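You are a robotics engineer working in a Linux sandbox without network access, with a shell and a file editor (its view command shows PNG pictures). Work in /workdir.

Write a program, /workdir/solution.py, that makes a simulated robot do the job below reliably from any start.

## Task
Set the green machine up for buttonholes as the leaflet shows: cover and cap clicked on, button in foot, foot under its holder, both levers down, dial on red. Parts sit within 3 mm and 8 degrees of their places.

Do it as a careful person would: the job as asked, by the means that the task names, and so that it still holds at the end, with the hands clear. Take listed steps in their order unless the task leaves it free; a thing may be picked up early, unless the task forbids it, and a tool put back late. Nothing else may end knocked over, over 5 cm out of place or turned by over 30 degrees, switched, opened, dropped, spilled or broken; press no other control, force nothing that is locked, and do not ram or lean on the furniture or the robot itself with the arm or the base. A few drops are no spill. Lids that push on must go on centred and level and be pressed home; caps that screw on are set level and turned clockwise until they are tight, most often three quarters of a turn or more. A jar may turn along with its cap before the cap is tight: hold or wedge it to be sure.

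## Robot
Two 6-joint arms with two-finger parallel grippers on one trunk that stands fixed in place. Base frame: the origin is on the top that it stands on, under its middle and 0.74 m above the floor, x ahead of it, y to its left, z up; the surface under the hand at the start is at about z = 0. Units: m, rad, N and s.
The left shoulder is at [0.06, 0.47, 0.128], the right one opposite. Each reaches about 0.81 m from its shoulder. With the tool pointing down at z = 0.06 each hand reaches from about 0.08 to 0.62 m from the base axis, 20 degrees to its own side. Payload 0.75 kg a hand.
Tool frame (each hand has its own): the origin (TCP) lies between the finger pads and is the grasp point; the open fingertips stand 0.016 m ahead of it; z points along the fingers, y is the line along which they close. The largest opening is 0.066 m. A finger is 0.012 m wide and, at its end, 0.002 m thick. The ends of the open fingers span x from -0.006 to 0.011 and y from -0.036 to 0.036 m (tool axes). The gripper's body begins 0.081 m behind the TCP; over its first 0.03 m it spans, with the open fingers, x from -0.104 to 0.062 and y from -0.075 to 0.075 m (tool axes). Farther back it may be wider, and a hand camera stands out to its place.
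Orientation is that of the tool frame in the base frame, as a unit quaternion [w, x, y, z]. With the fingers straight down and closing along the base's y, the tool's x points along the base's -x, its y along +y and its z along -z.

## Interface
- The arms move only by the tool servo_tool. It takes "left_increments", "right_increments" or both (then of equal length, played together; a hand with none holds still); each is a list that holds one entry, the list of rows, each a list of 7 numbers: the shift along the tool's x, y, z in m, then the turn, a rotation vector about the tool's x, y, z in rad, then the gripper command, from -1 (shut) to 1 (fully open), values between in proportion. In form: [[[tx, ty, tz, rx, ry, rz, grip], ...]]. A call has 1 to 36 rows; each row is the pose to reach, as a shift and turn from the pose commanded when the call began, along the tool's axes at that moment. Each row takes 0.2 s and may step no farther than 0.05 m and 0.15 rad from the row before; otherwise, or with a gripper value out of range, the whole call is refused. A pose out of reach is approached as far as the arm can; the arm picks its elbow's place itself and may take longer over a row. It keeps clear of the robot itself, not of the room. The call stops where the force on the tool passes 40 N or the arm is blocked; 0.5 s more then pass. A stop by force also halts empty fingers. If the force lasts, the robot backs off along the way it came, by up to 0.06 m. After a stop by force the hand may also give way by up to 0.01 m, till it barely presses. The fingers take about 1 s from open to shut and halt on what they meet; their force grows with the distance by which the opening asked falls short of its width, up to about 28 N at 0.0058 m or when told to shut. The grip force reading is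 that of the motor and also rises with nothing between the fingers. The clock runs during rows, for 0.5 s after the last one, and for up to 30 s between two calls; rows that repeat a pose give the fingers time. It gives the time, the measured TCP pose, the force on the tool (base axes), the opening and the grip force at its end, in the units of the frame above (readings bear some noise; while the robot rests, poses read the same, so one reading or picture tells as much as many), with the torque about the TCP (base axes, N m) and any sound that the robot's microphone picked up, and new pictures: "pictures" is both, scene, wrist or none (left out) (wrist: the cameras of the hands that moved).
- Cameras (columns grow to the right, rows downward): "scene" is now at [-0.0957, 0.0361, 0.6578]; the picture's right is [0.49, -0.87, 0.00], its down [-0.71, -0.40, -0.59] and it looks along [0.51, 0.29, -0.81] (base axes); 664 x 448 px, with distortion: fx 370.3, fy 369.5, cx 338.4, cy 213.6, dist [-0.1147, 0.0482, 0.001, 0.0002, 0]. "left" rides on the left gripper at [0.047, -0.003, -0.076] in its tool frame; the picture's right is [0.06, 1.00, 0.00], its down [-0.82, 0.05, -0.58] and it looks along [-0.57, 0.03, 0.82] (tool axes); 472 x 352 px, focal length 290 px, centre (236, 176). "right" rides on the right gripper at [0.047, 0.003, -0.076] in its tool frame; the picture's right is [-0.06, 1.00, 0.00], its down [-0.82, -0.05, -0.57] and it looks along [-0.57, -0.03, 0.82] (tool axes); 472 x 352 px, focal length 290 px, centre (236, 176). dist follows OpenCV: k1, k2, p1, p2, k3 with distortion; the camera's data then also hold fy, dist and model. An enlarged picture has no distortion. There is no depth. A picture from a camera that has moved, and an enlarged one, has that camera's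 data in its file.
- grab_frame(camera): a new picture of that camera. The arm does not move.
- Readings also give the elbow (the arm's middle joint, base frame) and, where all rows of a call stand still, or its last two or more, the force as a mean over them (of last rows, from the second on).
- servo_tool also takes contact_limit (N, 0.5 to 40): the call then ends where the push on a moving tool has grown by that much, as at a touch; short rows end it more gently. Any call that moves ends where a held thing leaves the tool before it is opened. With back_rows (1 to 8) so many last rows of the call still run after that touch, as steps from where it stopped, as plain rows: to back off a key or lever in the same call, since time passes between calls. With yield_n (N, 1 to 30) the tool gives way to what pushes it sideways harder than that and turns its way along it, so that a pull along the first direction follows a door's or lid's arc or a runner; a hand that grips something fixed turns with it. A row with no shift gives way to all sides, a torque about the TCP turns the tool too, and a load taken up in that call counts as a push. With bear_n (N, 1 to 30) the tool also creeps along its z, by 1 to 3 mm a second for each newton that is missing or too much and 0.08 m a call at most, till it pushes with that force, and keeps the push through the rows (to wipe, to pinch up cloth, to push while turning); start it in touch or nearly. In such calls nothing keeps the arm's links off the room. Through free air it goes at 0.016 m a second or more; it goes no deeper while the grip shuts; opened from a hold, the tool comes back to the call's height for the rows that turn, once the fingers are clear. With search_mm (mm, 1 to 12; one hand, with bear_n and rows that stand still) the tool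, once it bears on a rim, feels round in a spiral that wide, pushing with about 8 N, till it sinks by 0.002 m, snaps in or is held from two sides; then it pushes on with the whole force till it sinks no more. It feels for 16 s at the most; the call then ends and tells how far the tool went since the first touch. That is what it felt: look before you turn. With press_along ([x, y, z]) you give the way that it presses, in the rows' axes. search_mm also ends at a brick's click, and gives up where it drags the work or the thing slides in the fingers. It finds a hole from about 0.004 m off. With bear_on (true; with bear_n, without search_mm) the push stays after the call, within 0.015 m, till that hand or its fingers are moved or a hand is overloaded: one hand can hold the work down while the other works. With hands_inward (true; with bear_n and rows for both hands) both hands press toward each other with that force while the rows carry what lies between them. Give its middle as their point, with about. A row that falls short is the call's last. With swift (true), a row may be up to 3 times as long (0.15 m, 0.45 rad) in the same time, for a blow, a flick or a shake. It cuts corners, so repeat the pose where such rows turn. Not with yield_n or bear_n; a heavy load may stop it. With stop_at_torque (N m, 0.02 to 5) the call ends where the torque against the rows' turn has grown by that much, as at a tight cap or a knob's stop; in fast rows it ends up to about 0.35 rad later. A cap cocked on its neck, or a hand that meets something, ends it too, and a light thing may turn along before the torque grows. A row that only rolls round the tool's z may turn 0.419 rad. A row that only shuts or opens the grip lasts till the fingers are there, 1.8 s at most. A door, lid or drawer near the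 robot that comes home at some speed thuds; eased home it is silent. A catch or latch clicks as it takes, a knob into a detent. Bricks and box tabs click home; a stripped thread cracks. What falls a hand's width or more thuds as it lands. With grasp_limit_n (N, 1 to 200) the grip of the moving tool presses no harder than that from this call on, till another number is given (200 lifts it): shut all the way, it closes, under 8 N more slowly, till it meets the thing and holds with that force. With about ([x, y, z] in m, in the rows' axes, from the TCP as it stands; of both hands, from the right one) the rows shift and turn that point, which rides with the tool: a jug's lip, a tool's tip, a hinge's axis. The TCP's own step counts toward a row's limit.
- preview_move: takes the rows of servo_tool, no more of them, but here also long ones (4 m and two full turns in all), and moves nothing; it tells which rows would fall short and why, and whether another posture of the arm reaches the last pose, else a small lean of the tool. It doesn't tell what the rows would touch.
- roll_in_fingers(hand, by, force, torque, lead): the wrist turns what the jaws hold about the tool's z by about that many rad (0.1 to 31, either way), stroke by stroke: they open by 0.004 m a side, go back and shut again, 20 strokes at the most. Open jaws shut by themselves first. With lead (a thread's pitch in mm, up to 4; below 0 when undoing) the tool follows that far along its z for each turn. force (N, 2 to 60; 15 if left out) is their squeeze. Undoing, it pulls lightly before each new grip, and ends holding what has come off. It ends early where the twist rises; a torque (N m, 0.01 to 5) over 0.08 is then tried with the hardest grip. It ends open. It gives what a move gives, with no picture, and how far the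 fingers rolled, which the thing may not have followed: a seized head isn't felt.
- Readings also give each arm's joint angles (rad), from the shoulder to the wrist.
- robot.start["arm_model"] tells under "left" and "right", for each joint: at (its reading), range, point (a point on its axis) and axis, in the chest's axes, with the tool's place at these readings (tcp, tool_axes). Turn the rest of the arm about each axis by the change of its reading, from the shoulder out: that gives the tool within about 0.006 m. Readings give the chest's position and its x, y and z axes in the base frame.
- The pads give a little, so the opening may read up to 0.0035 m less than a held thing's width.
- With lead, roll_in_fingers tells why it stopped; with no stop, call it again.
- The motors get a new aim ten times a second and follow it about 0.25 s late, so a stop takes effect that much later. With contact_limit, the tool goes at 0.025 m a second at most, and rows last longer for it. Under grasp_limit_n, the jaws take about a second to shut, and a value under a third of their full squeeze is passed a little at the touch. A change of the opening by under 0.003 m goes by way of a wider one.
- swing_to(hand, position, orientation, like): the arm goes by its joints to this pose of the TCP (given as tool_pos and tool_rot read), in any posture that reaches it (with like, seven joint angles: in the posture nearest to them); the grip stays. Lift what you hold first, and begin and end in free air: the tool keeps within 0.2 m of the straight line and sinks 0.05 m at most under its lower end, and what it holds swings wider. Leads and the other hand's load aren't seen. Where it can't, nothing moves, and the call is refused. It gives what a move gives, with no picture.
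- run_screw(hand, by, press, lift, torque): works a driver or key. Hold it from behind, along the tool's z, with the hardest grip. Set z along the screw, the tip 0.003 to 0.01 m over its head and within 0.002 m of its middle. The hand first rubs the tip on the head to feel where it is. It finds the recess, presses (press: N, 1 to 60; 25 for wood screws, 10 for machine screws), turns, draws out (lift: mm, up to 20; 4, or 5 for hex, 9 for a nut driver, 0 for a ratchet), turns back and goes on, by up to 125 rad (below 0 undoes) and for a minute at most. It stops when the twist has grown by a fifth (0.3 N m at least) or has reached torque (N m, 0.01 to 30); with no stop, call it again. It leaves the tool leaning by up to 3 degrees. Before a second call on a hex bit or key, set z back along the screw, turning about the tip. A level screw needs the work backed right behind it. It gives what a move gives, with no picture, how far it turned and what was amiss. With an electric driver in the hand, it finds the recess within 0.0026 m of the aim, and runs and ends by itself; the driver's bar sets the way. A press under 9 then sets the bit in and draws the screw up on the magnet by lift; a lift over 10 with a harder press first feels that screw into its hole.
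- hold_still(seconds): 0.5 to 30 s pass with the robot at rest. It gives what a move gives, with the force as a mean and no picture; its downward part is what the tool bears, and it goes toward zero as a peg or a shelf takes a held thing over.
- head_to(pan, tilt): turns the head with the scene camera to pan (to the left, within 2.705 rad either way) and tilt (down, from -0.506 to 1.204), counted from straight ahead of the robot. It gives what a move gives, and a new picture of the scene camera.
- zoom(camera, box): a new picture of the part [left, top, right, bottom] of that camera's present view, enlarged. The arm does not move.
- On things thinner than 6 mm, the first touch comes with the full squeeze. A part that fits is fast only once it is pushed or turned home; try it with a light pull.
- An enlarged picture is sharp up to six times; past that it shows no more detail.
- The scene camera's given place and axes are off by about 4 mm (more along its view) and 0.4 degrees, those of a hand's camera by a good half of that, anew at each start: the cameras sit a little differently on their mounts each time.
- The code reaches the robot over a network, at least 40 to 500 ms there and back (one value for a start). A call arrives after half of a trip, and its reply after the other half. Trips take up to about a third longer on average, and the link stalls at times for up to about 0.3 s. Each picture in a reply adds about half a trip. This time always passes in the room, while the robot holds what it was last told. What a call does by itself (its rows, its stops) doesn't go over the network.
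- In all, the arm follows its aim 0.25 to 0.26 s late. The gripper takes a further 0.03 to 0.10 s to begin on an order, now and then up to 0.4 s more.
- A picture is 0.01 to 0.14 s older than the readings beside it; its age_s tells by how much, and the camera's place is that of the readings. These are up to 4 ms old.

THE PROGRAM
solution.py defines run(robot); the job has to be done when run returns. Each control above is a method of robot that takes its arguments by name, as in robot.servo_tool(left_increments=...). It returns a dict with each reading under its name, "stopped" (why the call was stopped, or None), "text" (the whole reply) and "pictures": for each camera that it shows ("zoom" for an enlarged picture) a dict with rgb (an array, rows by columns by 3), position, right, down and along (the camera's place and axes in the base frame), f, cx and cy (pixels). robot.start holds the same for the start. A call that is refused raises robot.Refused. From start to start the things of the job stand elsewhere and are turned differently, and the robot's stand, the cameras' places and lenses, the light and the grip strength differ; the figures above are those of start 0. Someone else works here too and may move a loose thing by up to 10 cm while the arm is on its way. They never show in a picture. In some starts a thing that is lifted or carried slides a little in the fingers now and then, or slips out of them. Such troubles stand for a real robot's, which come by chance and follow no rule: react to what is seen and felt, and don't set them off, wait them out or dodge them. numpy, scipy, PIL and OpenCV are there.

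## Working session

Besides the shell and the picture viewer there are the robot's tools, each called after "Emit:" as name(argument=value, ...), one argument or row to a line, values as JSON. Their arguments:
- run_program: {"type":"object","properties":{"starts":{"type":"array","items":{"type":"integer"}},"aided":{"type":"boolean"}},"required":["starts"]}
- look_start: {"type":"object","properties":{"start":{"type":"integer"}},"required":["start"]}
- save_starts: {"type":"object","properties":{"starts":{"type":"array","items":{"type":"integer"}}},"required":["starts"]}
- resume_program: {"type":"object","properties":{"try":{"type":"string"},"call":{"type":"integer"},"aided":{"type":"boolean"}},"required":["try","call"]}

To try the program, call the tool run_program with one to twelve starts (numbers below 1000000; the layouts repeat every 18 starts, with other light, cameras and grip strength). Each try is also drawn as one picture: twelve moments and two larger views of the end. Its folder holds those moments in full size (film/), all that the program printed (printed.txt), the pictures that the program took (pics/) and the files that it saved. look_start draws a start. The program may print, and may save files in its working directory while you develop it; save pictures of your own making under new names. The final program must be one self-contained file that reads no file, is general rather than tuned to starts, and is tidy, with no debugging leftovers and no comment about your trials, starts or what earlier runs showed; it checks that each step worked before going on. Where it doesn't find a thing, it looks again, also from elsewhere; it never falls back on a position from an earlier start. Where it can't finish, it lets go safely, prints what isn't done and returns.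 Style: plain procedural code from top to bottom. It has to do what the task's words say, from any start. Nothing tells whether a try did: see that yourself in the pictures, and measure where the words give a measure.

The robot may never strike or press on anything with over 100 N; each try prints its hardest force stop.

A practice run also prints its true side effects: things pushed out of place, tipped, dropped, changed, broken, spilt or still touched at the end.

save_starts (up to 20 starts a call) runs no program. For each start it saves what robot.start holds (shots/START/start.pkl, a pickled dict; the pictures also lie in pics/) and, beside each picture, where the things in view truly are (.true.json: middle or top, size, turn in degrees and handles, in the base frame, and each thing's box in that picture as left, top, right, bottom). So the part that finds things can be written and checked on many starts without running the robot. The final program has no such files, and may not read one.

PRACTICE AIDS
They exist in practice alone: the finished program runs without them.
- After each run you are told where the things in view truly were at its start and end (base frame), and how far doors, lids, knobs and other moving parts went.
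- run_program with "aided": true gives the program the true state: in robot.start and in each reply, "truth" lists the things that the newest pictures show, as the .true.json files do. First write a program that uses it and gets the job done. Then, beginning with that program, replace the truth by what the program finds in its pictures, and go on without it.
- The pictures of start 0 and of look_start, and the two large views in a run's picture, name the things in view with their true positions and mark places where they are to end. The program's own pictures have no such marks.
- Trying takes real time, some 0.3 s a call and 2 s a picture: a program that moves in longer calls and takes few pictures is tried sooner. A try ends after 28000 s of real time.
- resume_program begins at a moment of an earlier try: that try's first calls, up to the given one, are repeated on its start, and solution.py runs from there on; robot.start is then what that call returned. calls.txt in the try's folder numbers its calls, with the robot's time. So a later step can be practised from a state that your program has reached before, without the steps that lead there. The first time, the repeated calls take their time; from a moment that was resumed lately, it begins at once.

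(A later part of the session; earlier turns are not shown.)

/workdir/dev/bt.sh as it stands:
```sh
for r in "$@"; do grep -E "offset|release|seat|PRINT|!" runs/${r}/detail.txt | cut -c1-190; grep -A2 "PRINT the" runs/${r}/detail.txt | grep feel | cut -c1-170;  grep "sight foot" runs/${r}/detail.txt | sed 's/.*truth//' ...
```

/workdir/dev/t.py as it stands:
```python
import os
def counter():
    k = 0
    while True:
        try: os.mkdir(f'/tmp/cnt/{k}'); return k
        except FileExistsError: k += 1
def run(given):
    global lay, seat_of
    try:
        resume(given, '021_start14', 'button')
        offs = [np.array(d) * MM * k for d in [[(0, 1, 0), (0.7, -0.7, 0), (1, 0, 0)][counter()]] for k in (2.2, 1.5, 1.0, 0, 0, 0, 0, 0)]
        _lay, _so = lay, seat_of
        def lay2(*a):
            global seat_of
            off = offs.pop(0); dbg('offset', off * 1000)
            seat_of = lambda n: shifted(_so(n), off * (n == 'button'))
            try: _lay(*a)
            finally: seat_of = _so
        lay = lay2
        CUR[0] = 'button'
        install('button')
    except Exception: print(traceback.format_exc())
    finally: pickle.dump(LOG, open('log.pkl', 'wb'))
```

```bash
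cd /workdir; sh dev/bt.sh 026_start14 027_start14
```

```text
    ! 1343.8 stops so far: 2, the hardest at 40 N
offset [0.  2.2 0. ]
  release [0.  2.2 9.8] tilt 0.1
  #7 seat button mets [0.77, 0.73, 0.63] [-0.4 -0.1 -0.1] [0.1 0.  0.8] seat [423.9  37.7  75.3] truth [424.1  36.8] z75 yaw-125 tilt0
 [375.1  37.8] z72 yaw1 tilt0;
    ! 1344.6 stops so far: 2, the hardest at 40 N
offset [ 1.5 -1.5  0. ]
  release [ 1.1 -1.8 11.7] tilt 0.2
  #7 seat button mets [0.8, 0.76, 0.69] [ 1.6 -1.7 -0.1] [0.1 0.1 0.6] seat [423.9  37.7  75.3] truth [425.1  34.8] z75 yaw-125 tilt12
PRINT the button does not sit right and is put on anew
offset [ 1.1 -1.1  0. ]
  release [ 0.6 -1.   9.9] tilt 0.1
  #14 seat button mets [0.73, 0.75, 0.61, 0.66] [ 0.5 -0.6 -0.1] [0.1 0.  0.3] seat [423.4  39.5  75.3] truth [424.1  36.8] z75 yaw-127 tilt0
  #15 seat button mets [0.69, 0.79, 0.59, 0.62] [ 0.8 -0.8 -0.1] [0.1 0.  0.3] seat [423.4  39.4  75.3] truth [424.1  36.8] z75 yaw-127 tilt0
  #16 seat button mets [0.6, 0.78, 0.64] [ 0.8 -0.8 -0.1] [ 0.1  0.  -0.2] seat [423.4  35.9  75.3] truth [424.1  33.8] z75 yaw-129 tilt0
  #8 feel 0.58 gap 18.7 d [1.4 0.3 0.7] [-0.   0.1  0. ] at [424.8  33.7  94.2] yaw-39 tilt0.4 truth [425.1  32.8] z93 yaw-127 tilt16
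  #9 feel 0.52 gap 18.7 d [-0.4  0.3  0.2] [-0.1 -0.1  0.1] at [424.2  52.5 102.5] yaw-38 tilt0.2 truth [425.1  51.8] z101 yaw-126 tilt16
 [375.1  37.8] z72 yaw1 tilt0; [374.1  38.8] z72 yaw2 tilt0; [374.1  37.8] z72 yaw-1 tilt0;
```

```bash
cd /workdir; : > dev/t.py; cat mk.sh; sh mk.sh; wc -l src/*.py solution.py
```

```text
cat src/[a-y]_*.py dev/base3.py ${1:-dev/t.py} > solution.py
    64 src/a_geom.py
   311 src/b_edges.py
    41 src/c_kin.py
    70 src/d_parts.py
    44 src/e_machine.py
   165 src/f_survey.py
   114 src/g_bulk.py
   361 src/h_move.py
   184 src/i_look.py
   139 src/j_plan.py
   397 src/k_hands.py
    91 src/l_controls.py
    59 src/m_run.py
  2165 solution.py
  4205 total
```

Emit:
run_program(
  starts=[1,2,3,4,6,7,8,10,11,12,13,17],
  aided=true,
)

```text
start 1: the program ran to its end; ended at 1416 s after 651 calls; force stops 0; side effects: none; picture: runs/028_start1/film.png
truly, at the start (base frame, m): black bobbin basket middle [0.193, 0.361, 0.007], turned 178.0 degrees; plastic bobbin middle [0.31, 0.367, 0.006], turned -82.0 degrees; yellow buttonhole cam middle [0.302, 0.254, 0.008], turned 43.0 degrees; long spool spindle middle [0.18, 0.309, 0.045], turned -79.0 degrees; red felt washer middle [0.41, 0.329, 0.016], turned -81.0 degrees; silk reel middle [0.373, 0.181, 0.027], turned 33.0 degrees; grey sliding foot middle [0.155, 0.071, 0.005], turned 171.0 degrees; coat button middle [0.419, 0.268, 0.017], turned -81.0 degrees; smoked well cover middle [0.258, 0.126, 0.006], turned -71.0 degrees; reel cap middle [0.122, 0.206, 0.008], turned -179.0 degrees; green pattern dial middle [0.285, -0.162, 0.156], turned to -60.0 degrees (shut -60.0, open 60.0); red trip lever middle [0.383, 0.057, 0.132], slid to 0.0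 (shut 0.0, open 0.036); spare machine foot holder middle [0.353, 0.032, 0.114], slid to 0.0 (shut 0.0, open 0.009); small parts rest middle [0.41, 0.329, 0.01], turned -81.0 degrees; buttonhole leaflet middle [0.559, 0.307, 0.133], turned -91.0 degrees; cream lifter lever middle [0.326, -0.038, 0.153], turned to 0.0 degrees (shut 0.0, open 55.0)
truly, at the end (base frame, m): yellow buttonhole cam middle [0.349, -0.065, 0.245], turned -91.0 degrees; long spool spindle middle [0.351, -0.159, 0.269], turned 87.0 degrees; red felt washer middle [0.352, -0.158, 0.248], turned 41.0 degrees; silk reel middle [0.351, -0.158, 0.277], turned -132.0 degrees; grey sliding foot middle [0.377, 0.034, 0.077], turned -89.0 degrees; coat button middle [0.427, 0.033, 0.078], turned 143.0 degrees; smoked well cover middle [0.304, 0.031, 0.075], turned -90.0 degrees; reel cap middle [0.351, -0.159, 0.312], turned 84.0 degrees; green pattern dial middle [0.285, -0.162, 0.156], turned to 60.0 degrees (shut -60.0, open 60.0); small parts rest middle [0.41, 0.329, 0.01], turned -81.0 degrees; buttonhole leaflet middle [0.559, 0.307, 0.133], turned -91.0 degrees
truly, parts that move: green pattern dial turns from -60 (shut) to 60 (open) degrees: -60 at the start, -60 to 60 on the way, 60 at the end; red trip lever slides from 0 (shut) to 36 (open) mm: 0 at the start, 0 to 36 on the way, 36 at the end; spare machine foot holder slides from 0 (shut) to 9 (open) mm: 0 at the start, 0 to 9 on the way, 9 at the end; cream lifter lever turns from 0 (shut) to 55 (open) degrees: 0 at the start, 0 to 55 on the way, 55 at the end
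cap: the cap is not where it was

start 2: the program ran to its end; ended at 1214 s after 637 calls; force stops 0; side effects: none; picture: runs/028_start2/film.png
truly, at the start (base frame, m): black bobbin basket middle [0.12, 0.209, 0.007], turned 71.0 degrees; plastic bobbin middle [0.24, 0.442, 0.006], turned -12.0 degrees; yellow buttonhole cam middle [0.232, 0.363, 0.008], turned 46.0 degrees; long spool spindle middle [0.383, 0.414, 0.045], turned 86.0 degrees; red felt washer middle [0.376, 0.283, 0.016], turned -93.0 degrees; silk reel middle [0.307, 0.212, 0.027], turned -157.0 degrees; grey sliding foot middle [0.243, 0.082, 0.005], turned -166.0 degrees; coat button middle [0.374, 0.222, 0.017], turned -93.0 degrees; smoked well cover middle [0.232, 0.231, 0.006], turned -158.0 degrees; reel cap middle [0.311, 0.266, 0.008], turned 102.0 degrees; green pattern dial middle [0.285, -0.162, 0.156], turned to -60.0 degrees (shut -60.0, open 60.0); red trip lever middle [0.383, 0.057, 0.132], slid to 0.0 (shut 0.0, open 0.036); small parts rest middle [0.376, 0.283, 0.01], turned -93.0 degrees; spare machine foot holder middle [0.353, 0.032, 0.114], slid to 0.0 (shut 0.0, open 0.009); buttonhole leaflet middle [0.571, 0.312, 0.133], turned -90.0 degrees; cream lifter lever middle [0.326, -0.038, 0.153], turned to 0.0 degrees (shut 0.0, open 55.0)
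truly, at the end (base frame, m): yellow buttonhole cam middle [0.349, -0.064, 0.245], turned -90.0 degrees; long spool spindle middle [0.351, -0.159, 0.269], turned -109.0 degrees; red felt washer middle [0.352, -0.159, 0.248], turned 116.0 degrees; silk reel middle [0.351, -0.159, 0.277], turned 53.0 degrees; grey sliding foot middle [0.377, 0.034, 0.077], turned -90.0 degrees; coat button middle [0.426, 0.032, 0.077], turned 137.0 degrees; smoked well cover middle [0.304, 0.031, 0.076], turned -90.0 degrees; reel cap middle [0.351, -0.159, 0.312], turned -71.0 degrees; green pattern dial middle [0.285, -0.162, 0.156], turned to 60.0 degrees (shut -60.0, open 60.0); small parts rest middle [0.376, 0.283, 0.01], turned -93.0 degrees; buttonhole leaflet middle [0.571, 0.312, 0.133], turned -90.0 degrees
truly, parts that move: green pattern dial turns from -60 (shut) to 60 (open) degrees: -60 at the start, -60 to 60 on the way, 60 at the end; red trip lever slides from 0 (shut) to 36 (open) mm: 0 at the start, 0 to 36 on the way, 36 at the end; spare machine foot holder slides from 0 (shut) to 9 (open) mm: 0 at the start, 0 to 9 on the way, 8.9 at the end; cream lifter lever turns from 0 (shut) to 55 (open) degrees: 0 at the start, 0 to 55 on the way, 54.3 at the end
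MOVED reel during cover t=212.7 from [307. 212.  27.] -157.0 to [286. 190.  27.] -158.0 tilt 0

start 3: the program ran to its end; ended at 1800 s after 872 calls; force stops 7, the hardest at 40 N; side effects: none; picture: runs/028_start3/film.png
truly, at the start (base frame, m): black bobbin basket middle [0.241, 0.406, 0.007], turned -58.0 degrees; plastic bobbin middle [0.148, 0.307, 0.006], turned 166.0 degrees; yellow buttonhole cam middle [0.257, 0.253, 0.008], turned -4.0 degrees; long spool spindle middle [0.156, 0.217, 0.047], turned 9.0 degrees; red felt washer middle [0.375, 0.34, 0.016], turned -87.0 degrees; silk reel middle [0.238, 0.325, 0.027], turned 42.0 degrees; grey sliding foot middle [0.213, 0.093, 0.005], turned 109.0 degrees; coat button middle [0.378, 0.278, 0.017], turned -87.0 degrees; smoked well cover middle [0.142, 0.197, 0.006], turned -123.0 degrees; reel cap middle [0.24, 0.166, 0.008], turned 98.0 degrees; green pattern dial middle [0.285, -0.162, 0.156], turned to -60.0 degrees (shut -60.0, open 60.0); red trip lever middle [0.383, 0.057, 0.132], slid to 0.0 (shut 0.0, open 0.036); small parts rest middle [0.375, 0.34, 0.01], turned -87.0 degrees; buttonhole leaflet middle [0.533, 0.247, 0.133], turned -86.0 degrees; spare machine foot holder middle [0.353, 0.032, 0.114], slid to 0.0 (shut 0.0, open 0.009); cream lifter lever middle [0.326, -0.038, 0.153], turned to 0.0 degrees (shut 0.0, open 55.0)
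truly, at the end (base frame, m): yellow buttonhole cam middle [0.349, -0.064, 0.245], turned -90.0 degrees; long spool spindle middle [0.351, -0.158, 0.269], turned 175.0 degrees; red felt washer middle [0.351, -0.159, 0.248], turned -117.0 degrees; silk reel middle [0.352, -0.158, 0.277], turned -109.0 degrees; grey sliding foot middle [0.381, 0.033, 0.077], turned -91.0 degrees; coat button middle [0.381, 0.277, 0.017], turned -87.0 degrees; smoked well cover middle [0.304, 0.032, 0.075], turned -90.0 degrees; reel cap middle [0.351, -0.158, 0.312], turned 102.0 degrees; green pattern dial middle [0.285, -0.162, 0.156], turned to -60.0 degrees (shut -60.0, open 60.0); small parts rest middle [0.379, 0.339, 0.01], turned -87.0 degrees; buttonhole leaflet middle [0.533, 0.247, 0.133], turned -86.0 degrees
truly, parts that move: green pattern dial turns from -60 (shut) to 60 (open) degrees: -60 at the start, -60 to -60 on the way, -60 at the end; red trip lever slides from 0 (shut) to 36 (open) mm: 0 at the start, 0 to 0 on the way, 0 at the end; spare machine foot holder slides from 0 (shut) to 9 (open) mm: 0 at the start, 0 to 7.2 on the way, 6.5 at the end; cream lifter lever turns from 0 (shut) to 55 (open) degrees: 0 at the start, 0 to 44.3 on the way, 39.5 at the end
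bobbin: the bobbin did not go on
MOVED button during felt t=756.7 from [378. 278.  17.] -87.0 to [381. 277.  17.] -87.0 tilt 0
MOVED rest during felt t=756.7 from [375. 340.  10.] -87.0 to [379. 339.  10.] -87.0 tilt 0
lifter: the lifter did not reach its end
lifter: the lifter did not reach its end
lifter: the lifter did not reach its end
lifter: the lifter did not reach its end
lifter: the lifter did not reach its end
Stopped: the step with the lifter kept failing. Not done: lifter, button, trip, dial.

start 4: the program ran to its end; ended at 1404 s after 658 calls; force stops 0; side effects: none; picture: runs/028_start4/film.png
truly, at the start (base frame, m): black bobbin basket middle [0.351, 0.389, 0.007], turned 94.0 degrees; plastic bobbin middle [0.208, 0.095, 0.006], turned 12.0 degrees; yellow buttonhole cam middle [0.421, 0.472, 0.008], turned -145.0 degrees; long spool spindle middle [0.201, 0.527, 0.045], turned 4.0 degrees; red felt washer middle [0.448, 0.299, 0.016], turned -100.0 degrees; silk reel middle [0.338, 0.496, 0.027], turned -87.0 degrees; grey sliding foot middle [0.301, 0.239, 0.005], turned 29.0 degrees; coat button middle [0.437, 0.238, 0.017], turned -100.0 degrees; smoked well cover middle [0.08, 0.176, 0.006], turned 14.0 degrees; reel cap middle [0.162, 0.249, 0.008], turned -55.0 degrees; red trip lever middle [0.433, 0.107, 0.132], slid to 0.0 (shut 0.0, open 0.036); spare machine foot holder middle [0.403, 0.082, 0.114], slid to 0.0 (shut 0.0, open 0.009); green pattern dial middle [0.335, -0.112, 0.156], turned to -60.0 degrees (shut -60.0, open 60.0); small parts rest middle [0.448, 0.299, 0.01], turned -100.0 degrees; cream lifter lever middle [0.376, 0.012, 0.153], turned to 0.0 degrees (shut 0.0, open 55.0); buttonhole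 leaflet middle [0.621, 0.362, 0.133], turned -90.0 degrees
truly, at the end (base frame, m): yellow buttonhole cam middle [0.399, -0.014, 0.245], turned -90.0 degrees; long spool spindle middle [0.401, -0.108, 0.269], turned 140.0 degrees; silk reel middle [0.401, -0.109, 0.277], turned 44.0 degrees; grey sliding foot middle [0.427, 0.084, 0.077], turned -89.0 degrees; coat button middle [0.477, 0.083, 0.078], turned 136.0 degrees; smoked well cover middle [0.354, 0.081, 0.075], turned -90.0 degrees; reel cap middle [0.401, -0.108, 0.312], turned 84.0 degrees; green pattern dial middle [0.335, -0.112, 0.156], turned to 60.0 degrees (shut -60.0, open 60.0); small parts rest middle [0.448, 0.299, 0.01], turned -100.0 degrees; buttonhole leaflet middle [0.621, 0.362, 0.133], turned -90.0 degrees
truly, parts that move: red trip lever slides from 0 (shut) to 36 (open) mm: 0 at the start, 0 to 36 on the way, 36 at the end; spare machine foot holder slides from 0 (shut) to 9 (open) mm: 0 at the start, 0 to 9 on the way, 9 at the end; green pattern dial turns from -60 (shut) to 60 (open) degrees: -60 at the start, -60 to 60 on the way, 60 at the end; cream lifter lever turns from 0 (shut) to 55 (open) degrees: 0 at the start, 0 to 55 on the way, 55 at the end
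bobbin: the bobbin lies askew in the fingers

start 6: the program ran to its end; ended at 1242 s after 600 calls; force stops 0; side effects: none; picture: runs/028_start6/film.png
truly, at the start (base frame, m): black bobbin basket middle [0.155, 0.236, 0.007], turned 9.0 degrees; plastic bobbin middle [0.489, 0.465, 0.006], turned 74.0 degrees; yellow buttonhole cam middle [0.142, -0.008, 0.008], turned 85.0 degrees; long spool spindle middle [0.079, 0.225, 0.045], turned -59.0 degrees; red felt washer middle [0.348, 0.307, 0.016], turned -72.0 degrees; silk reel middle [0.197, 0.341, 0.027], turned -117.0 degrees; grey sliding foot middle [0.26, 0.185, 0.005], turned -89.0 degrees; coat button middle [0.367, 0.248, 0.017], turned -72.0 degrees; smoked well cover middle [0.104, 0.158, 0.006], turned 23.0 degrees; reel cap middle [0.033, 0.298, 0.008], turned -163.0 degrees; green pattern dial middle [0.285, -0.162, 0.156], turned to -60.0 degrees (shut -60.0, open 60.0); small parts rest middle [0.348, 0.307, 0.01], turned -72.0 degrees; red trip lever middle [0.383, 0.057, 0.132], slid to 0.0 (shut 0.0, open 0.036); spare machine foot holder middle [0.353, 0.032, 0.114], slid to 0.0 (shut 0.0, open 0.009); buttonhole leaflet middle [0.543, 0.193, 0.133], turned -84.0 degrees
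truly, at the end (base frame, m): yellow buttonhole cam middle [0.349, -0.065, 0.245], turned -90.0 degrees; long spool spindle middle [0.351, -0.159, 0.269], turned -137.0 degrees; red felt washer middle [0.351, -0.159, 0.248], turned 108.0 degrees; silk reel middle [0.351, -0.159, 0.277], turned 79.0 degrees; grey sliding foot middle [0.377, 0.033, 0.077], turned -90.0 degrees; coat button middle [0.426, 0.031, 0.078], turned 148.0 degrees; smoked well cover middle [0.304, 0.031, 0.075], turned -90.0 degrees; reel cap middle [0.351, -0.159, 0.312], turned -54.0 degrees; green pattern dial middle [0.285, -0.162, 0.156], turned to 60.0 degrees (shut -60.0, open 60.0); small parts rest middle [0.348, 0.307, 0.01], turned -72.0 degrees
truly, parts that move: green pattern dial turns from -60 (shut) to 60 (open) degrees: -60 at the start, -60 to 60 on the way, 60 at the end; red trip lever slides from 0 (shut) to 36 (open) mm: 0 at the start, 0 to 36 on the way, 36 at the end; spare machine foot holder slides from 0 (shut) to 9 (open) mm: 0 at the start, 0 to 9 on the way, 9 at the end; cream lifter lever turns from 0 (shut) to 55 (open) degrees: 0 at the start, 0 to 55 on the way, 55 at the end

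start 7: the program ran to its end; ended at 634 s after 320 calls; force stops 0; side effects: gm pin is still touched; picture: runs/028_start7/film.png
truly, at the start (base frame, m): black bobbin basket middle [0.254, 0.312, 0.007], turned -179.0 degrees; plastic bobbin middle [0.306, 0.263, 0.006], turned -78.0 degrees; yellow buttonhole cam middle [0.383, 0.157, 0.008], turned 98.0 degrees; long spool spindle middle [0.426, 0.471, 0.045], turned -62.0 degrees; red felt washer middle [0.382, 0.317, 0.016], turned -90.0 degrees; silk reel middle [0.153, 0.047, 0.027], turned -66.0 degrees; grey sliding foot middle [0.231, 0.144, 0.005], turned 27.0 degrees; coat button middle [0.382, 0.254, 0.017], turned -90.0 degrees; smoked well cover middle [0.153, 0.3, 0.006], turned 78.0 degrees; reel cap middle [0.438, 0.246, 0.008], turned -98.0 degrees; green pattern dial middle [0.285, -0.162, 0.156], turned to -60.0 degrees (shut -60.0, open 60.0); small parts rest middle [0.382, 0.317, 0.01], turned -90.0 degrees; red trip lever middle [0.383, 0.057, 0.132], slid to 0.0 (shut 0.0, open 0.036); buttonhole leaflet middle [0.576, 0.294, 0.133], turned -91.0 degrees
truly, at the end (base frame, m): yellow buttonhole cam middle [0.349, -0.064, 0.245], turned -89.0 degrees; long spool spindle middle [0.288, 0.472, 0.352], turned -106.0 degrees; red felt washer middle [0.382, 0.317, 0.016], turned -90.0 degrees; silk reel middle [0.153, 0.047, 0.027], turned -66.0 degrees; grey sliding foot middle [0.231, 0.144, 0.005], turned 27.0 degrees; coat button middle [0.382, 0.254, 0.017], turned -90.0 degrees; smoked well cover middle [0.304, 0.031, 0.076], turned -90.0 degrees; reel cap middle [0.438, 0.246, 0.008], turned -98.0 degrees; green pattern dial middle [0.285, -0.162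, 0.156], turned to -60.0 degrees (shut -60.0, open 60.0); small parts rest middle [0.382, 0.317, 0.01], turned -90.0 degrees; buttonhole leaflet middle [0.576, 0.294, 0.133], turned -91.0 degrees
truly, parts that move: green pattern dial turns from -60 (shut) to 60 (open) degrees: -60 at the start, -60 to -60 on the way, -60 at the end; red trip lever slides from 0 (shut) to 36 (open) mm: 0 at the start, 0 to 0 on the way, 0 at the end; spare machine foot holder slides from 0 (shut) to 9 (open) mm: 0 at the start, 0 to 0 on the way, 0 at the end; cream lifter lever turns from 0 (shut) to 55 (open) degrees: 0 at the start, 0 to 0 on the way, 0 at the end
spindle: the spindle slipped out of the fingers
spindle: the spindle was not found
spindle: the spindle was not found
spindle: the spindle was not found
spindle: the spindle was not found
Stopped: the step with the spindle kept failing. Not done: spindle, felt, reel, cap, foot, lifter, button, trip, dial.

start 8: the program ran to its end; ended at 1175 s after 590 calls; force stops 0; side effects: none; picture: runs/028_start8/film.png
truly, at the start (base frame, m): black bobbin basket middle [0.331, 0.191, 0.007], turned -93.0 degrees; plastic bobbin middle [0.286, 0.357, 0.006], turned -153.0 degrees; yellow buttonhole cam middle [0.251, 0.474, 0.008], turned 10.0 degrees; long spool spindle middle [0.203, 0.274, 0.045], turned 114.0 degrees; red felt washer middle [0.365, 0.32, 0.016], turned -96.0 degrees; silk reel middle [0.395, 0.129, 0.027], turned -137.0 degrees; grey sliding foot middle [0.213, 0.114, 0.005], turned -72.0 degrees; coat button middle [0.358, 0.258, 0.017], turned -96.0 degrees; smoked well cover middle [0.281, 0.28, 0.006], turned 84.0 degrees; reel cap middle [0.165, 0.342, 0.008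], turned -1.0 degrees; green pattern dial middle [0.285, -0.162, 0.156], turned to -60.0 degrees (shut -60.0, open 60.0); small parts rest middle [0.365, 0.32, 0.01], turned -96.0 degrees; red trip lever middle [0.383, 0.057, 0.132], slid to 0.0 (shut 0.0, open 0.036); buttonhole leaflet middle [0.56, 0.292, 0.133], turned -87.0 degrees
truly, at the end (base frame, m): yellow buttonhole cam middle [0.349, -0.064, 0.245], turned -89.0 degrees; long spool spindle middle [0.351, -0.158, 0.269], turned -37.0 degrees; silk reel middle [0.351, -0.158, 0.277], turned -1.0 degrees; grey sliding foot middle [0.377, 0.033, 0.077], turned -90.0 degrees; coat button middle [0.426, 0.03, 0.078], turned 135.0 degrees; smoked well cover middle [0.304, 0.031, 0.075], turned -90.0 degrees; reel cap middle [0.351, -0.158, 0.312], turned -166.0 degrees; green pattern dial middle [0.285, -0.162, 0.156], turned to 60.0 degrees (shut -60.0, open 60.0); small parts rest middle [0.365, 0.32, 0.01], turned -96.0 degrees; buttonhole leaflet middle [0.56, 0.292, 0.133], turned -87.0 degrees
truly, parts that move: green pattern dial turns from -60 (shut) to 60 (open) degrees: -60 at the start, -60 to 60 on the way, 60 at the end; red trip lever slides from 0 (shut) to 36 (open) mm: 0 at the start, 0 to 36 on the way, 36 at the end; spare machine foot holder slides from 0 (shut) to 9 (open) mm: 0 at the start, 0 to 9 on the way, 9 at the end; cream lifter lever turns from 0 (shut) to 55 (open) degrees: 0 at the start, 0 to 55 on the way, 55 at the end

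start 10: the program ran to its end; ended at 1385 s after 691 calls; force stops 0; side effects: none; picture: runs/028_start10/film.png
truly, at the start (base frame, m): black bobbin basket middle [0.305, 0.224, 0.007], turned -138.0 degrees; plastic bobbin middle [0.25, 0.334, 0.006], turned 72.0 degrees; yellow buttonhole cam middle [0.204, 0.469, 0.008], turned 76.0 degrees; long spool spindle middle [0.353, 0.486, 0.045], turned 71.0 degrees; red felt washer middle [0.46, 0.355, 0.016], turned -75.0 degrees; silk reel middle [0.422, 0.495, 0.027], turned 53.0 degrees; grey sliding foot middle [0.259, 0.066, 0.005], turned -44.0 degrees; coat button middle [0.476, 0.295, 0.017], turned -75.0 degrees; smoked well cover middle [0.1, 0.188, 0.006], turned -8.0 degrees; reel cap middle [0.33, 0.303, 0.008], turned 81.0 degrees; red trip lever middle [0.433, 0.107, 0.132], slid to 0.0 (shut 0.0, open 0.036); green pattern dial middle [0.335, -0.112, 0.156], turned to -60.0 degrees (shut -60.0, open 60.0); spare machine foot holder middle [0.403, 0.082, 0.114], slid to 0.0 (shut 0.0, open 0.009); small parts rest middle [0.46, 0.355, 0.01], turned -75.0 degrees; cream lifter lever middle [0.376, 0.012, 0.153], turned to 0.0 degrees (shut 0.0, open 55.0); buttonhole leaflet middle [0.628, 0.349, 0.133], turned -89.0 degrees
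truly, at the end (base frame, m): yellow buttonhole cam middle [0.399, -0.015, 0.245], turned -93.0 degrees; long spool spindle middle [0.401, -0.109, 0.269], turned -157.0 degrees; silk reel middle [0.401, -0.109, 0.277], turned -171.0 degrees; grey sliding foot middle [0.427, 0.084, 0.077], turned -90.0 degrees; coat button middle [0.476, 0.082, 0.077], turned 137.0 degrees; smoked well cover middle [0.354, 0.082, 0.076], turned -90.0 degrees; reel cap middle [0.401, -0.109, 0.312], turned -143.0 degrees; small parts rest middle [0.46, 0.355, 0.01], turned -75.0 degrees; green pattern dial middle [0.335, -0.112, 0.156], turned to 60.0 degrees (shut -60.0, open 60.0)
truly, parts that move: red trip lever slides from 0 (shut) to 36 (open) mm: 0 at the start, 0 to 36 on the way, 36 at the end; green pattern dial turns from -60 (shut) to 60 (open) degrees: -60 at the start, -60 to 60 on the way, 60 at the end; spare machine foot holder slides from 0 (shut) to 9 (open) mm: 0 at the start, 0 to 9 on the way, 8.9 at the end; cream lifter lever turns from 0 (shut) to 55 (open) degrees: 0 at the start, 0 to 55 on the way, 54.4 at the end
cover: the cover was not found
cover: the cover was not found
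cover: the cover was not found

start 11: the program ran to its end; ended at 1843 s after 803 calls; force stops 0; side effects: none; picture: runs/028_start11/film.png
truly, at the start (base frame, m): black bobbin basket middle [0.199, 0.386, 0.007], turned 137.0 degrees; plastic bobbin middle [0.203, 0.252, 0.006], turned -173.0 degrees; yellow buttonhole cam middle [0.31, 0.392, 0.008], turned -90.0 degrees; long spool spindle middle [0.255, 0.403, 0.045], turned 7.0 degrees; red felt washer middle [0.391, 0.318, 0.016], turned -87.0 degrees; silk reel middle [0.163, 0.323, 0.027], turned 15.0 degrees; grey sliding foot middle [0.231, 0.158, 0.005], turned 104.0 degrees; coat button middle [0.394, 0.256, 0.017], turned -87.0 degrees; smoked well cover middle [0.363, 0.463, 0.006], turned -8.0 degrees; reel cap middle [0.371, 0.176, 0.008], turned -164.0 degrees; green pattern dial middle [0.285, -0.162, 0.156], turned to -60.0 degrees (shut -60.0, open 60.0); red trip lever middle [0.383, 0.057, 0.132], slid to 0.0 (shut 0.0, open 0.036); small parts rest middle [0.391, 0.318, 0.01], turned -87.0 degrees; spare machine foot holder middle [0.353, 0.032, 0.114], slid to 0.0 (shut 0.0, open 0.009); buttonhole leaflet middle [0.554, 0.208, 0.133], turned -86.0 degrees; cream lifter lever middle [0.326, -0.038, 0.153], turned to 0.0 degrees (shut 0.0, open 55.0)
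truly, at the end (base frame, m): yellow buttonhole cam middle [0.349, -0.064, 0.245], turned -90.0 degrees; long spool spindle middle [0.351, -0.158, 0.269], turned 176.0 degrees; red felt washer middle [0.351, -0.159, 0.248], turned 132.0 degrees; silk reel middle [0.351, -0.158, 0.277], turned -136.0 degrees; grey sliding foot middle [0.379, 0.035, 0.077], turned -89.0 degrees; coat button middle [0.394, 0.256, 0.017], turned -87.0 degrees; smoked well cover middle [0.304, 0.031, 0.075], turned -90.0 degrees; reel cap middle [0.351, -0.158, 0.312], turned 21.0 degrees; green pattern dial middle [0.285, -0.162, 0.156], turned to -60.0 degrees (shut -60.0, open 60.0); small parts rest middle [0.391, 0.318, 0.01], turned -87.0 degrees
truly, parts that move: green pattern dial turns from -60 (shut) to 60 (open) degrees: -60 at the start, -60 to -60 on the way, -60 at the end; red trip lever slides from 0 (shut) to 36 (open) mm: 0 at the start, 0 to 0 on the way, 0 at the end; spare machine foot holder slides from 0 (shut) to 9 (open) mm: 0 at the start, 0 to 7.3 on the way, 6.5 at the end; cream lifter lever turns from 0 (shut) to 55 (open) degrees: 0 at the start, 0 to 44.5 on the way, 39.6 at the end
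lifter: the lifter did not reach its end
lifter: the lifter did not reach its end
lifter: the lifter did not reach its end
lifter: the lifter did not reach its end
lifter: the lifter did not reach its end
Stopped: the step with the lifter kept failing. Not done: lifter, button, trip, dial.

start 12: the program ran to its end; ended at 1449 s after 687 calls; force stops 0; side effects: none; picture: runs/028_start12/film.png
truly, at the start (base frame, m): black bobbin basket middle [0.41, 0.481, 0.007], turned 64.0 degrees; plastic bobbin middle [0.224, 0.252, 0.006], turned -32.0 degrees; yellow buttonhole cam middle [0.214, 0.422, 0.008], turned -78.0 degrees; long spool spindle middle [0.139, 0.201, 0.047], turned -45.0 degrees; red felt washer middle [0.382, 0.296, 0.016], turned -86.0 degrees; silk reel middle [0.442, 0.288, 0.027], turned 84.0 degrees; grey sliding foot middle [0.196, 0.314, 0.005], turned 83.0 degrees; coat button middle [0.386, 0.234, 0.017], turned -86.0 degrees; smoked well cover middle [0.133, 0.195, 0.006], turned -54.0 degrees; reel cap middle [0.216, 0.126, 0.008], turned 101.0 degrees; green pattern dial middle [0.285, -0.162, 0.156], turned to -60.0 degrees (shut -60.0, open 60.0); red trip lever middle [0.383, 0.057, 0.132], slid to 0.0 (shut 0.0, open 0.036); small parts rest middle [0.382, 0.296, 0.01], turned -86.0 degrees; spare machine foot holder middle [0.353, 0.032, 0.114], slid to 0.0 (shut 0.0, open 0.009); buttonhole leaflet middle [0.571, 0.312, 0.133], turned -90.0 degrees
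truly, at the end (base frame, m): yellow buttonhole cam middle [0.349, -0.064, 0.245], turned -88.0 degrees; long spool spindle middle [0.351, -0.158, 0.269], turned 128.0 degrees; silk reel middle [0.35, -0.158, 0.277], turned -67.0 degrees; grey sliding foot middle [0.376, 0.034, 0.077], turned -90.0 degrees; coat button middle [0.426, 0.033, 0.078], turned 133.0 degrees; smoked well cover middle [0.304, 0.032, 0.075], turned -90.0 degrees; reel cap middle [0.351, -0.158, 0.312], turned 117.0 degrees; green pattern dial middle [0.285, -0.162, 0.156], turned to 60.0 degrees (shut -60.0, open 60.0); small parts rest middle [0.382, 0.296, 0.01], turned -86.0 degrees; buttonhole leaflet middle [0.571, 0.312, 0.133], turned -90.0 degrees
truly, parts that move: green pattern dial turns from -60 (shut) to 60 (open) degrees: -60 at the start, -60 to 60 on the way, 60 at the end; red trip lever slides from 0 (shut) to 36 (open) mm: 0 at the start, 0 to 36 on the way, 36 at the end; spare machine foot holder slides from 0 (shut) to 9 (open) mm: 0 at the start, 0 to 9 on the way, 9 at the end; cream lifter lever turns from 0 (shut) to 55 (open) degrees: 0 at the start, 0 to 55 on the way, 55 at the end

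start 13: the program ran to its end; ended at 1207 s after 668 calls; force stops 0; side effects: none; picture: runs/028_start13/film.png
truly, at the start (base frame, m): black bobbin basket middle [0.173, 0.315, 0.007], turned 40.0 degrees; plastic bobbin middle [0.284, 0.388, 0.006], turned 81.0 degrees; yellow buttonhole cam middle [0.044, 0.322, 0.008], turned 32.0 degrees; long spool spindle middle [0.335, 0.472, 0.045], turned -157.0 degrees; red felt washer middle [0.373, 0.333, 0.016], turned -80.0 degrees; silk reel middle [0.237, 0.321, 0.027], turned 94.0 degrees; grey sliding foot middle [0.203, 0.114, 0.005], turned 91.0 degrees; coat button middle [0.384, 0.272, 0.017], turned -80.0 degrees; smoked well cover middle [0.363, 0.161, 0.006], turned 11.0 degrees; reel cap middle [0.185, 0.211, 0.008], turned -101.0 degrees; green pattern dial middle [0.285, -0.162, 0.156], turned to -60.0 degrees (shut -60.0, open 60.0); red trip lever middle [0.383, 0.057, 0.132], slid to 0.0 (shut 0.0, open 0.036); spare machine foot holder middle [0.353, 0.032, 0.114], slid to 0.0 (shut 0.0, open 0.009); small parts rest middle [0.373, 0.333, 0.01], turned -80.0 degrees; buttonhole leaflet middle [0.554, 0.278, 0.133], turned -90.0 degrees; cream lifter lever middle [0.326, -0.038, 0.153], turned to 0.0 degrees (shut 0.0, open 55.0)
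truly, at the end (base frame, m): yellow buttonhole cam middle [0.349, -0.065, 0.245], turned -89.0 degrees; long spool spindle middle [0.351, -0.158, 0.269], turned 11.0 degrees; red felt washer middle [0.352, -0.159, 0.248], turned 89.0 degrees; silk reel middle [0.351, -0.159, 0.277], turned -70.0 degrees; grey sliding foot middle [0.377, 0.033, 0.077], turned -90.0 degrees; coat button middle [0.426, 0.032, 0.078], turned 51.0 degrees; smoked well cover middle [0.304, 0.031, 0.075], turned -90.0 degrees; reel cap middle [0.351, -0.158, 0.312], turned -138.0 degrees; green pattern dial middle [0.285, -0.162, 0.156], turned to 59.8 degrees (shut -60.0, open 60.0); small parts rest middle [0.368, 0.331, 0.01], turned -82.0 degrees; buttonhole leaflet middle [0.554, 0.278, 0.133], turned -90.0 degrees
truly, parts that move: green pattern dial turns from -60 (shut) to 60 (open) degrees: -60 at the start, -60 to 60 on the way, 59.8 at the end; red trip lever slides from 0 (shut) to 36 (open) mm: 0 at the start, 0 to 36 on the way, 36 at the end; spare machine foot holder slides from 0 (shut) to 9 (open) mm: 0 at the start, 0 to 9 on the way, 9 at the end; cream lifter lever turns from 0 (shut) to 55 (open) degrees: 0 at the start, 0 to 55 on the way, 55 at the end
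MOVED button during felt t=602.7 from [385. 272.  17.] -80.0 to [385. 266.  17.] -80.0 tilt 0
MOVED rest during felt t=602.7 from [374. 333.  10.] -80.0 to [374. 327.  10.] -80.0 tilt 0
MOVED rest during button t=1094.5 from [374. 327.  10.] -80.0 to [368. 331.  10.] -82.0 tilt 0

start 17: the program ran to its end; ended at 1859 s after 802 calls; force stops 0; side effects: none; picture: runs/028_start17/film.png
truly, at the start (base frame, m): black bobbin basket middle [0.07, 0.343, 0.007], turned 19.0 degrees; plastic bobbin middle [0.411, 0.426, 0.006], turned 87.0 degrees; yellow buttonhole cam middle [0.276, 0.394, 0.008], turned -35.0 degrees; long spool spindle middle [0.154, 0.083, 0.045], turned 0.0 degrees; red felt washer middle [0.381, 0.303, 0.016], turned -81.0 degrees; silk reel middle [0.264, 0.268, 0.027], turned -96.0 degrees; grey sliding foot middle [0.342, 0.165, 0.005], turned 77.0 degrees; coat button middle [0.391, 0.242, 0.017], turned -81.0 degrees; smoked well cover middle [0.163, 0.178, 0.006], turned 2.0 degrees; reel cap middle [0.382, 0.475, 0.008], turned -154.0 degrees; green pattern dial middle [0.285, -0.162, 0.156], turned to -60.0 degrees (shut -60.0, open 60.0); small parts rest middle [0.381, 0.303, 0.01], turned -81.0 degrees; red trip lever middle [0.383, 0.057, 0.132], slid to 0.0 (shut 0.0, open 0.036)
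truly, at the end (base frame, m): yellow buttonhole cam middle [0.349, -0.065, 0.245], turned -90.0 degrees; long spool spindle middle [0.351, -0.158, 0.269], turned -30.0 degrees; silk reel middle [0.351, -0.159, 0.277], turned 99.0 degrees; grey sliding foot middle [0.379, 0.033, 0.077], turned -91.0 degrees; coat button middle [0.392, 0.243, 0.017], turned -81.0 degrees; smoked well cover middle [0.304, 0.031, 0.075], turned -90.0 degrees; reel cap middle [0.351, -0.158, 0.312], turned 35.0 degrees; green pattern dial middle [0.285, -0.162, 0.156], turned to -60.0 degrees (shut -60.0, open 60.0); small parts rest middle [0.382, 0.304, 0.01], turned -81.0 degrees; buttonhole leaflet middle [0.577, 0.308, 0.133], turned -91.0 degrees
truly, parts that move: green pattern dial turns from -60 (shut) to 60 (open) degrees: -60 at the start, -60 to -60 on the way, -60 at the end; red trip lever slides from 0 (shut) to 36 (open) mm: 0 at the start, 0 to 0 on the way, 0 at the end; spare machine foot holder slides from 0 (shut) to 9 (open) mm: 0 at the start, 0 to 7.2 on the way, 6.5 at the end; cream lifter lever turns from 0 (shut) to 55 (open) degrees: 0 at the start, 0 to 44.3 on the way, 39.6 at the end
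MOVED cap during bobbin t=164.3 from [382. 475.   8.] -154.0 to [332. 493.   8.] -156.0 tilt 0
lifter: the lifter did not reach its end
lifter: the lifter did not reach its end
lifter: the lifter did not reach its end
lifter: the lifter did not reach its end
lifter: the lifter did not reach its end
Stopped: the step with the lifter kept failing. Not done: lifter, button, trip, dial.
```

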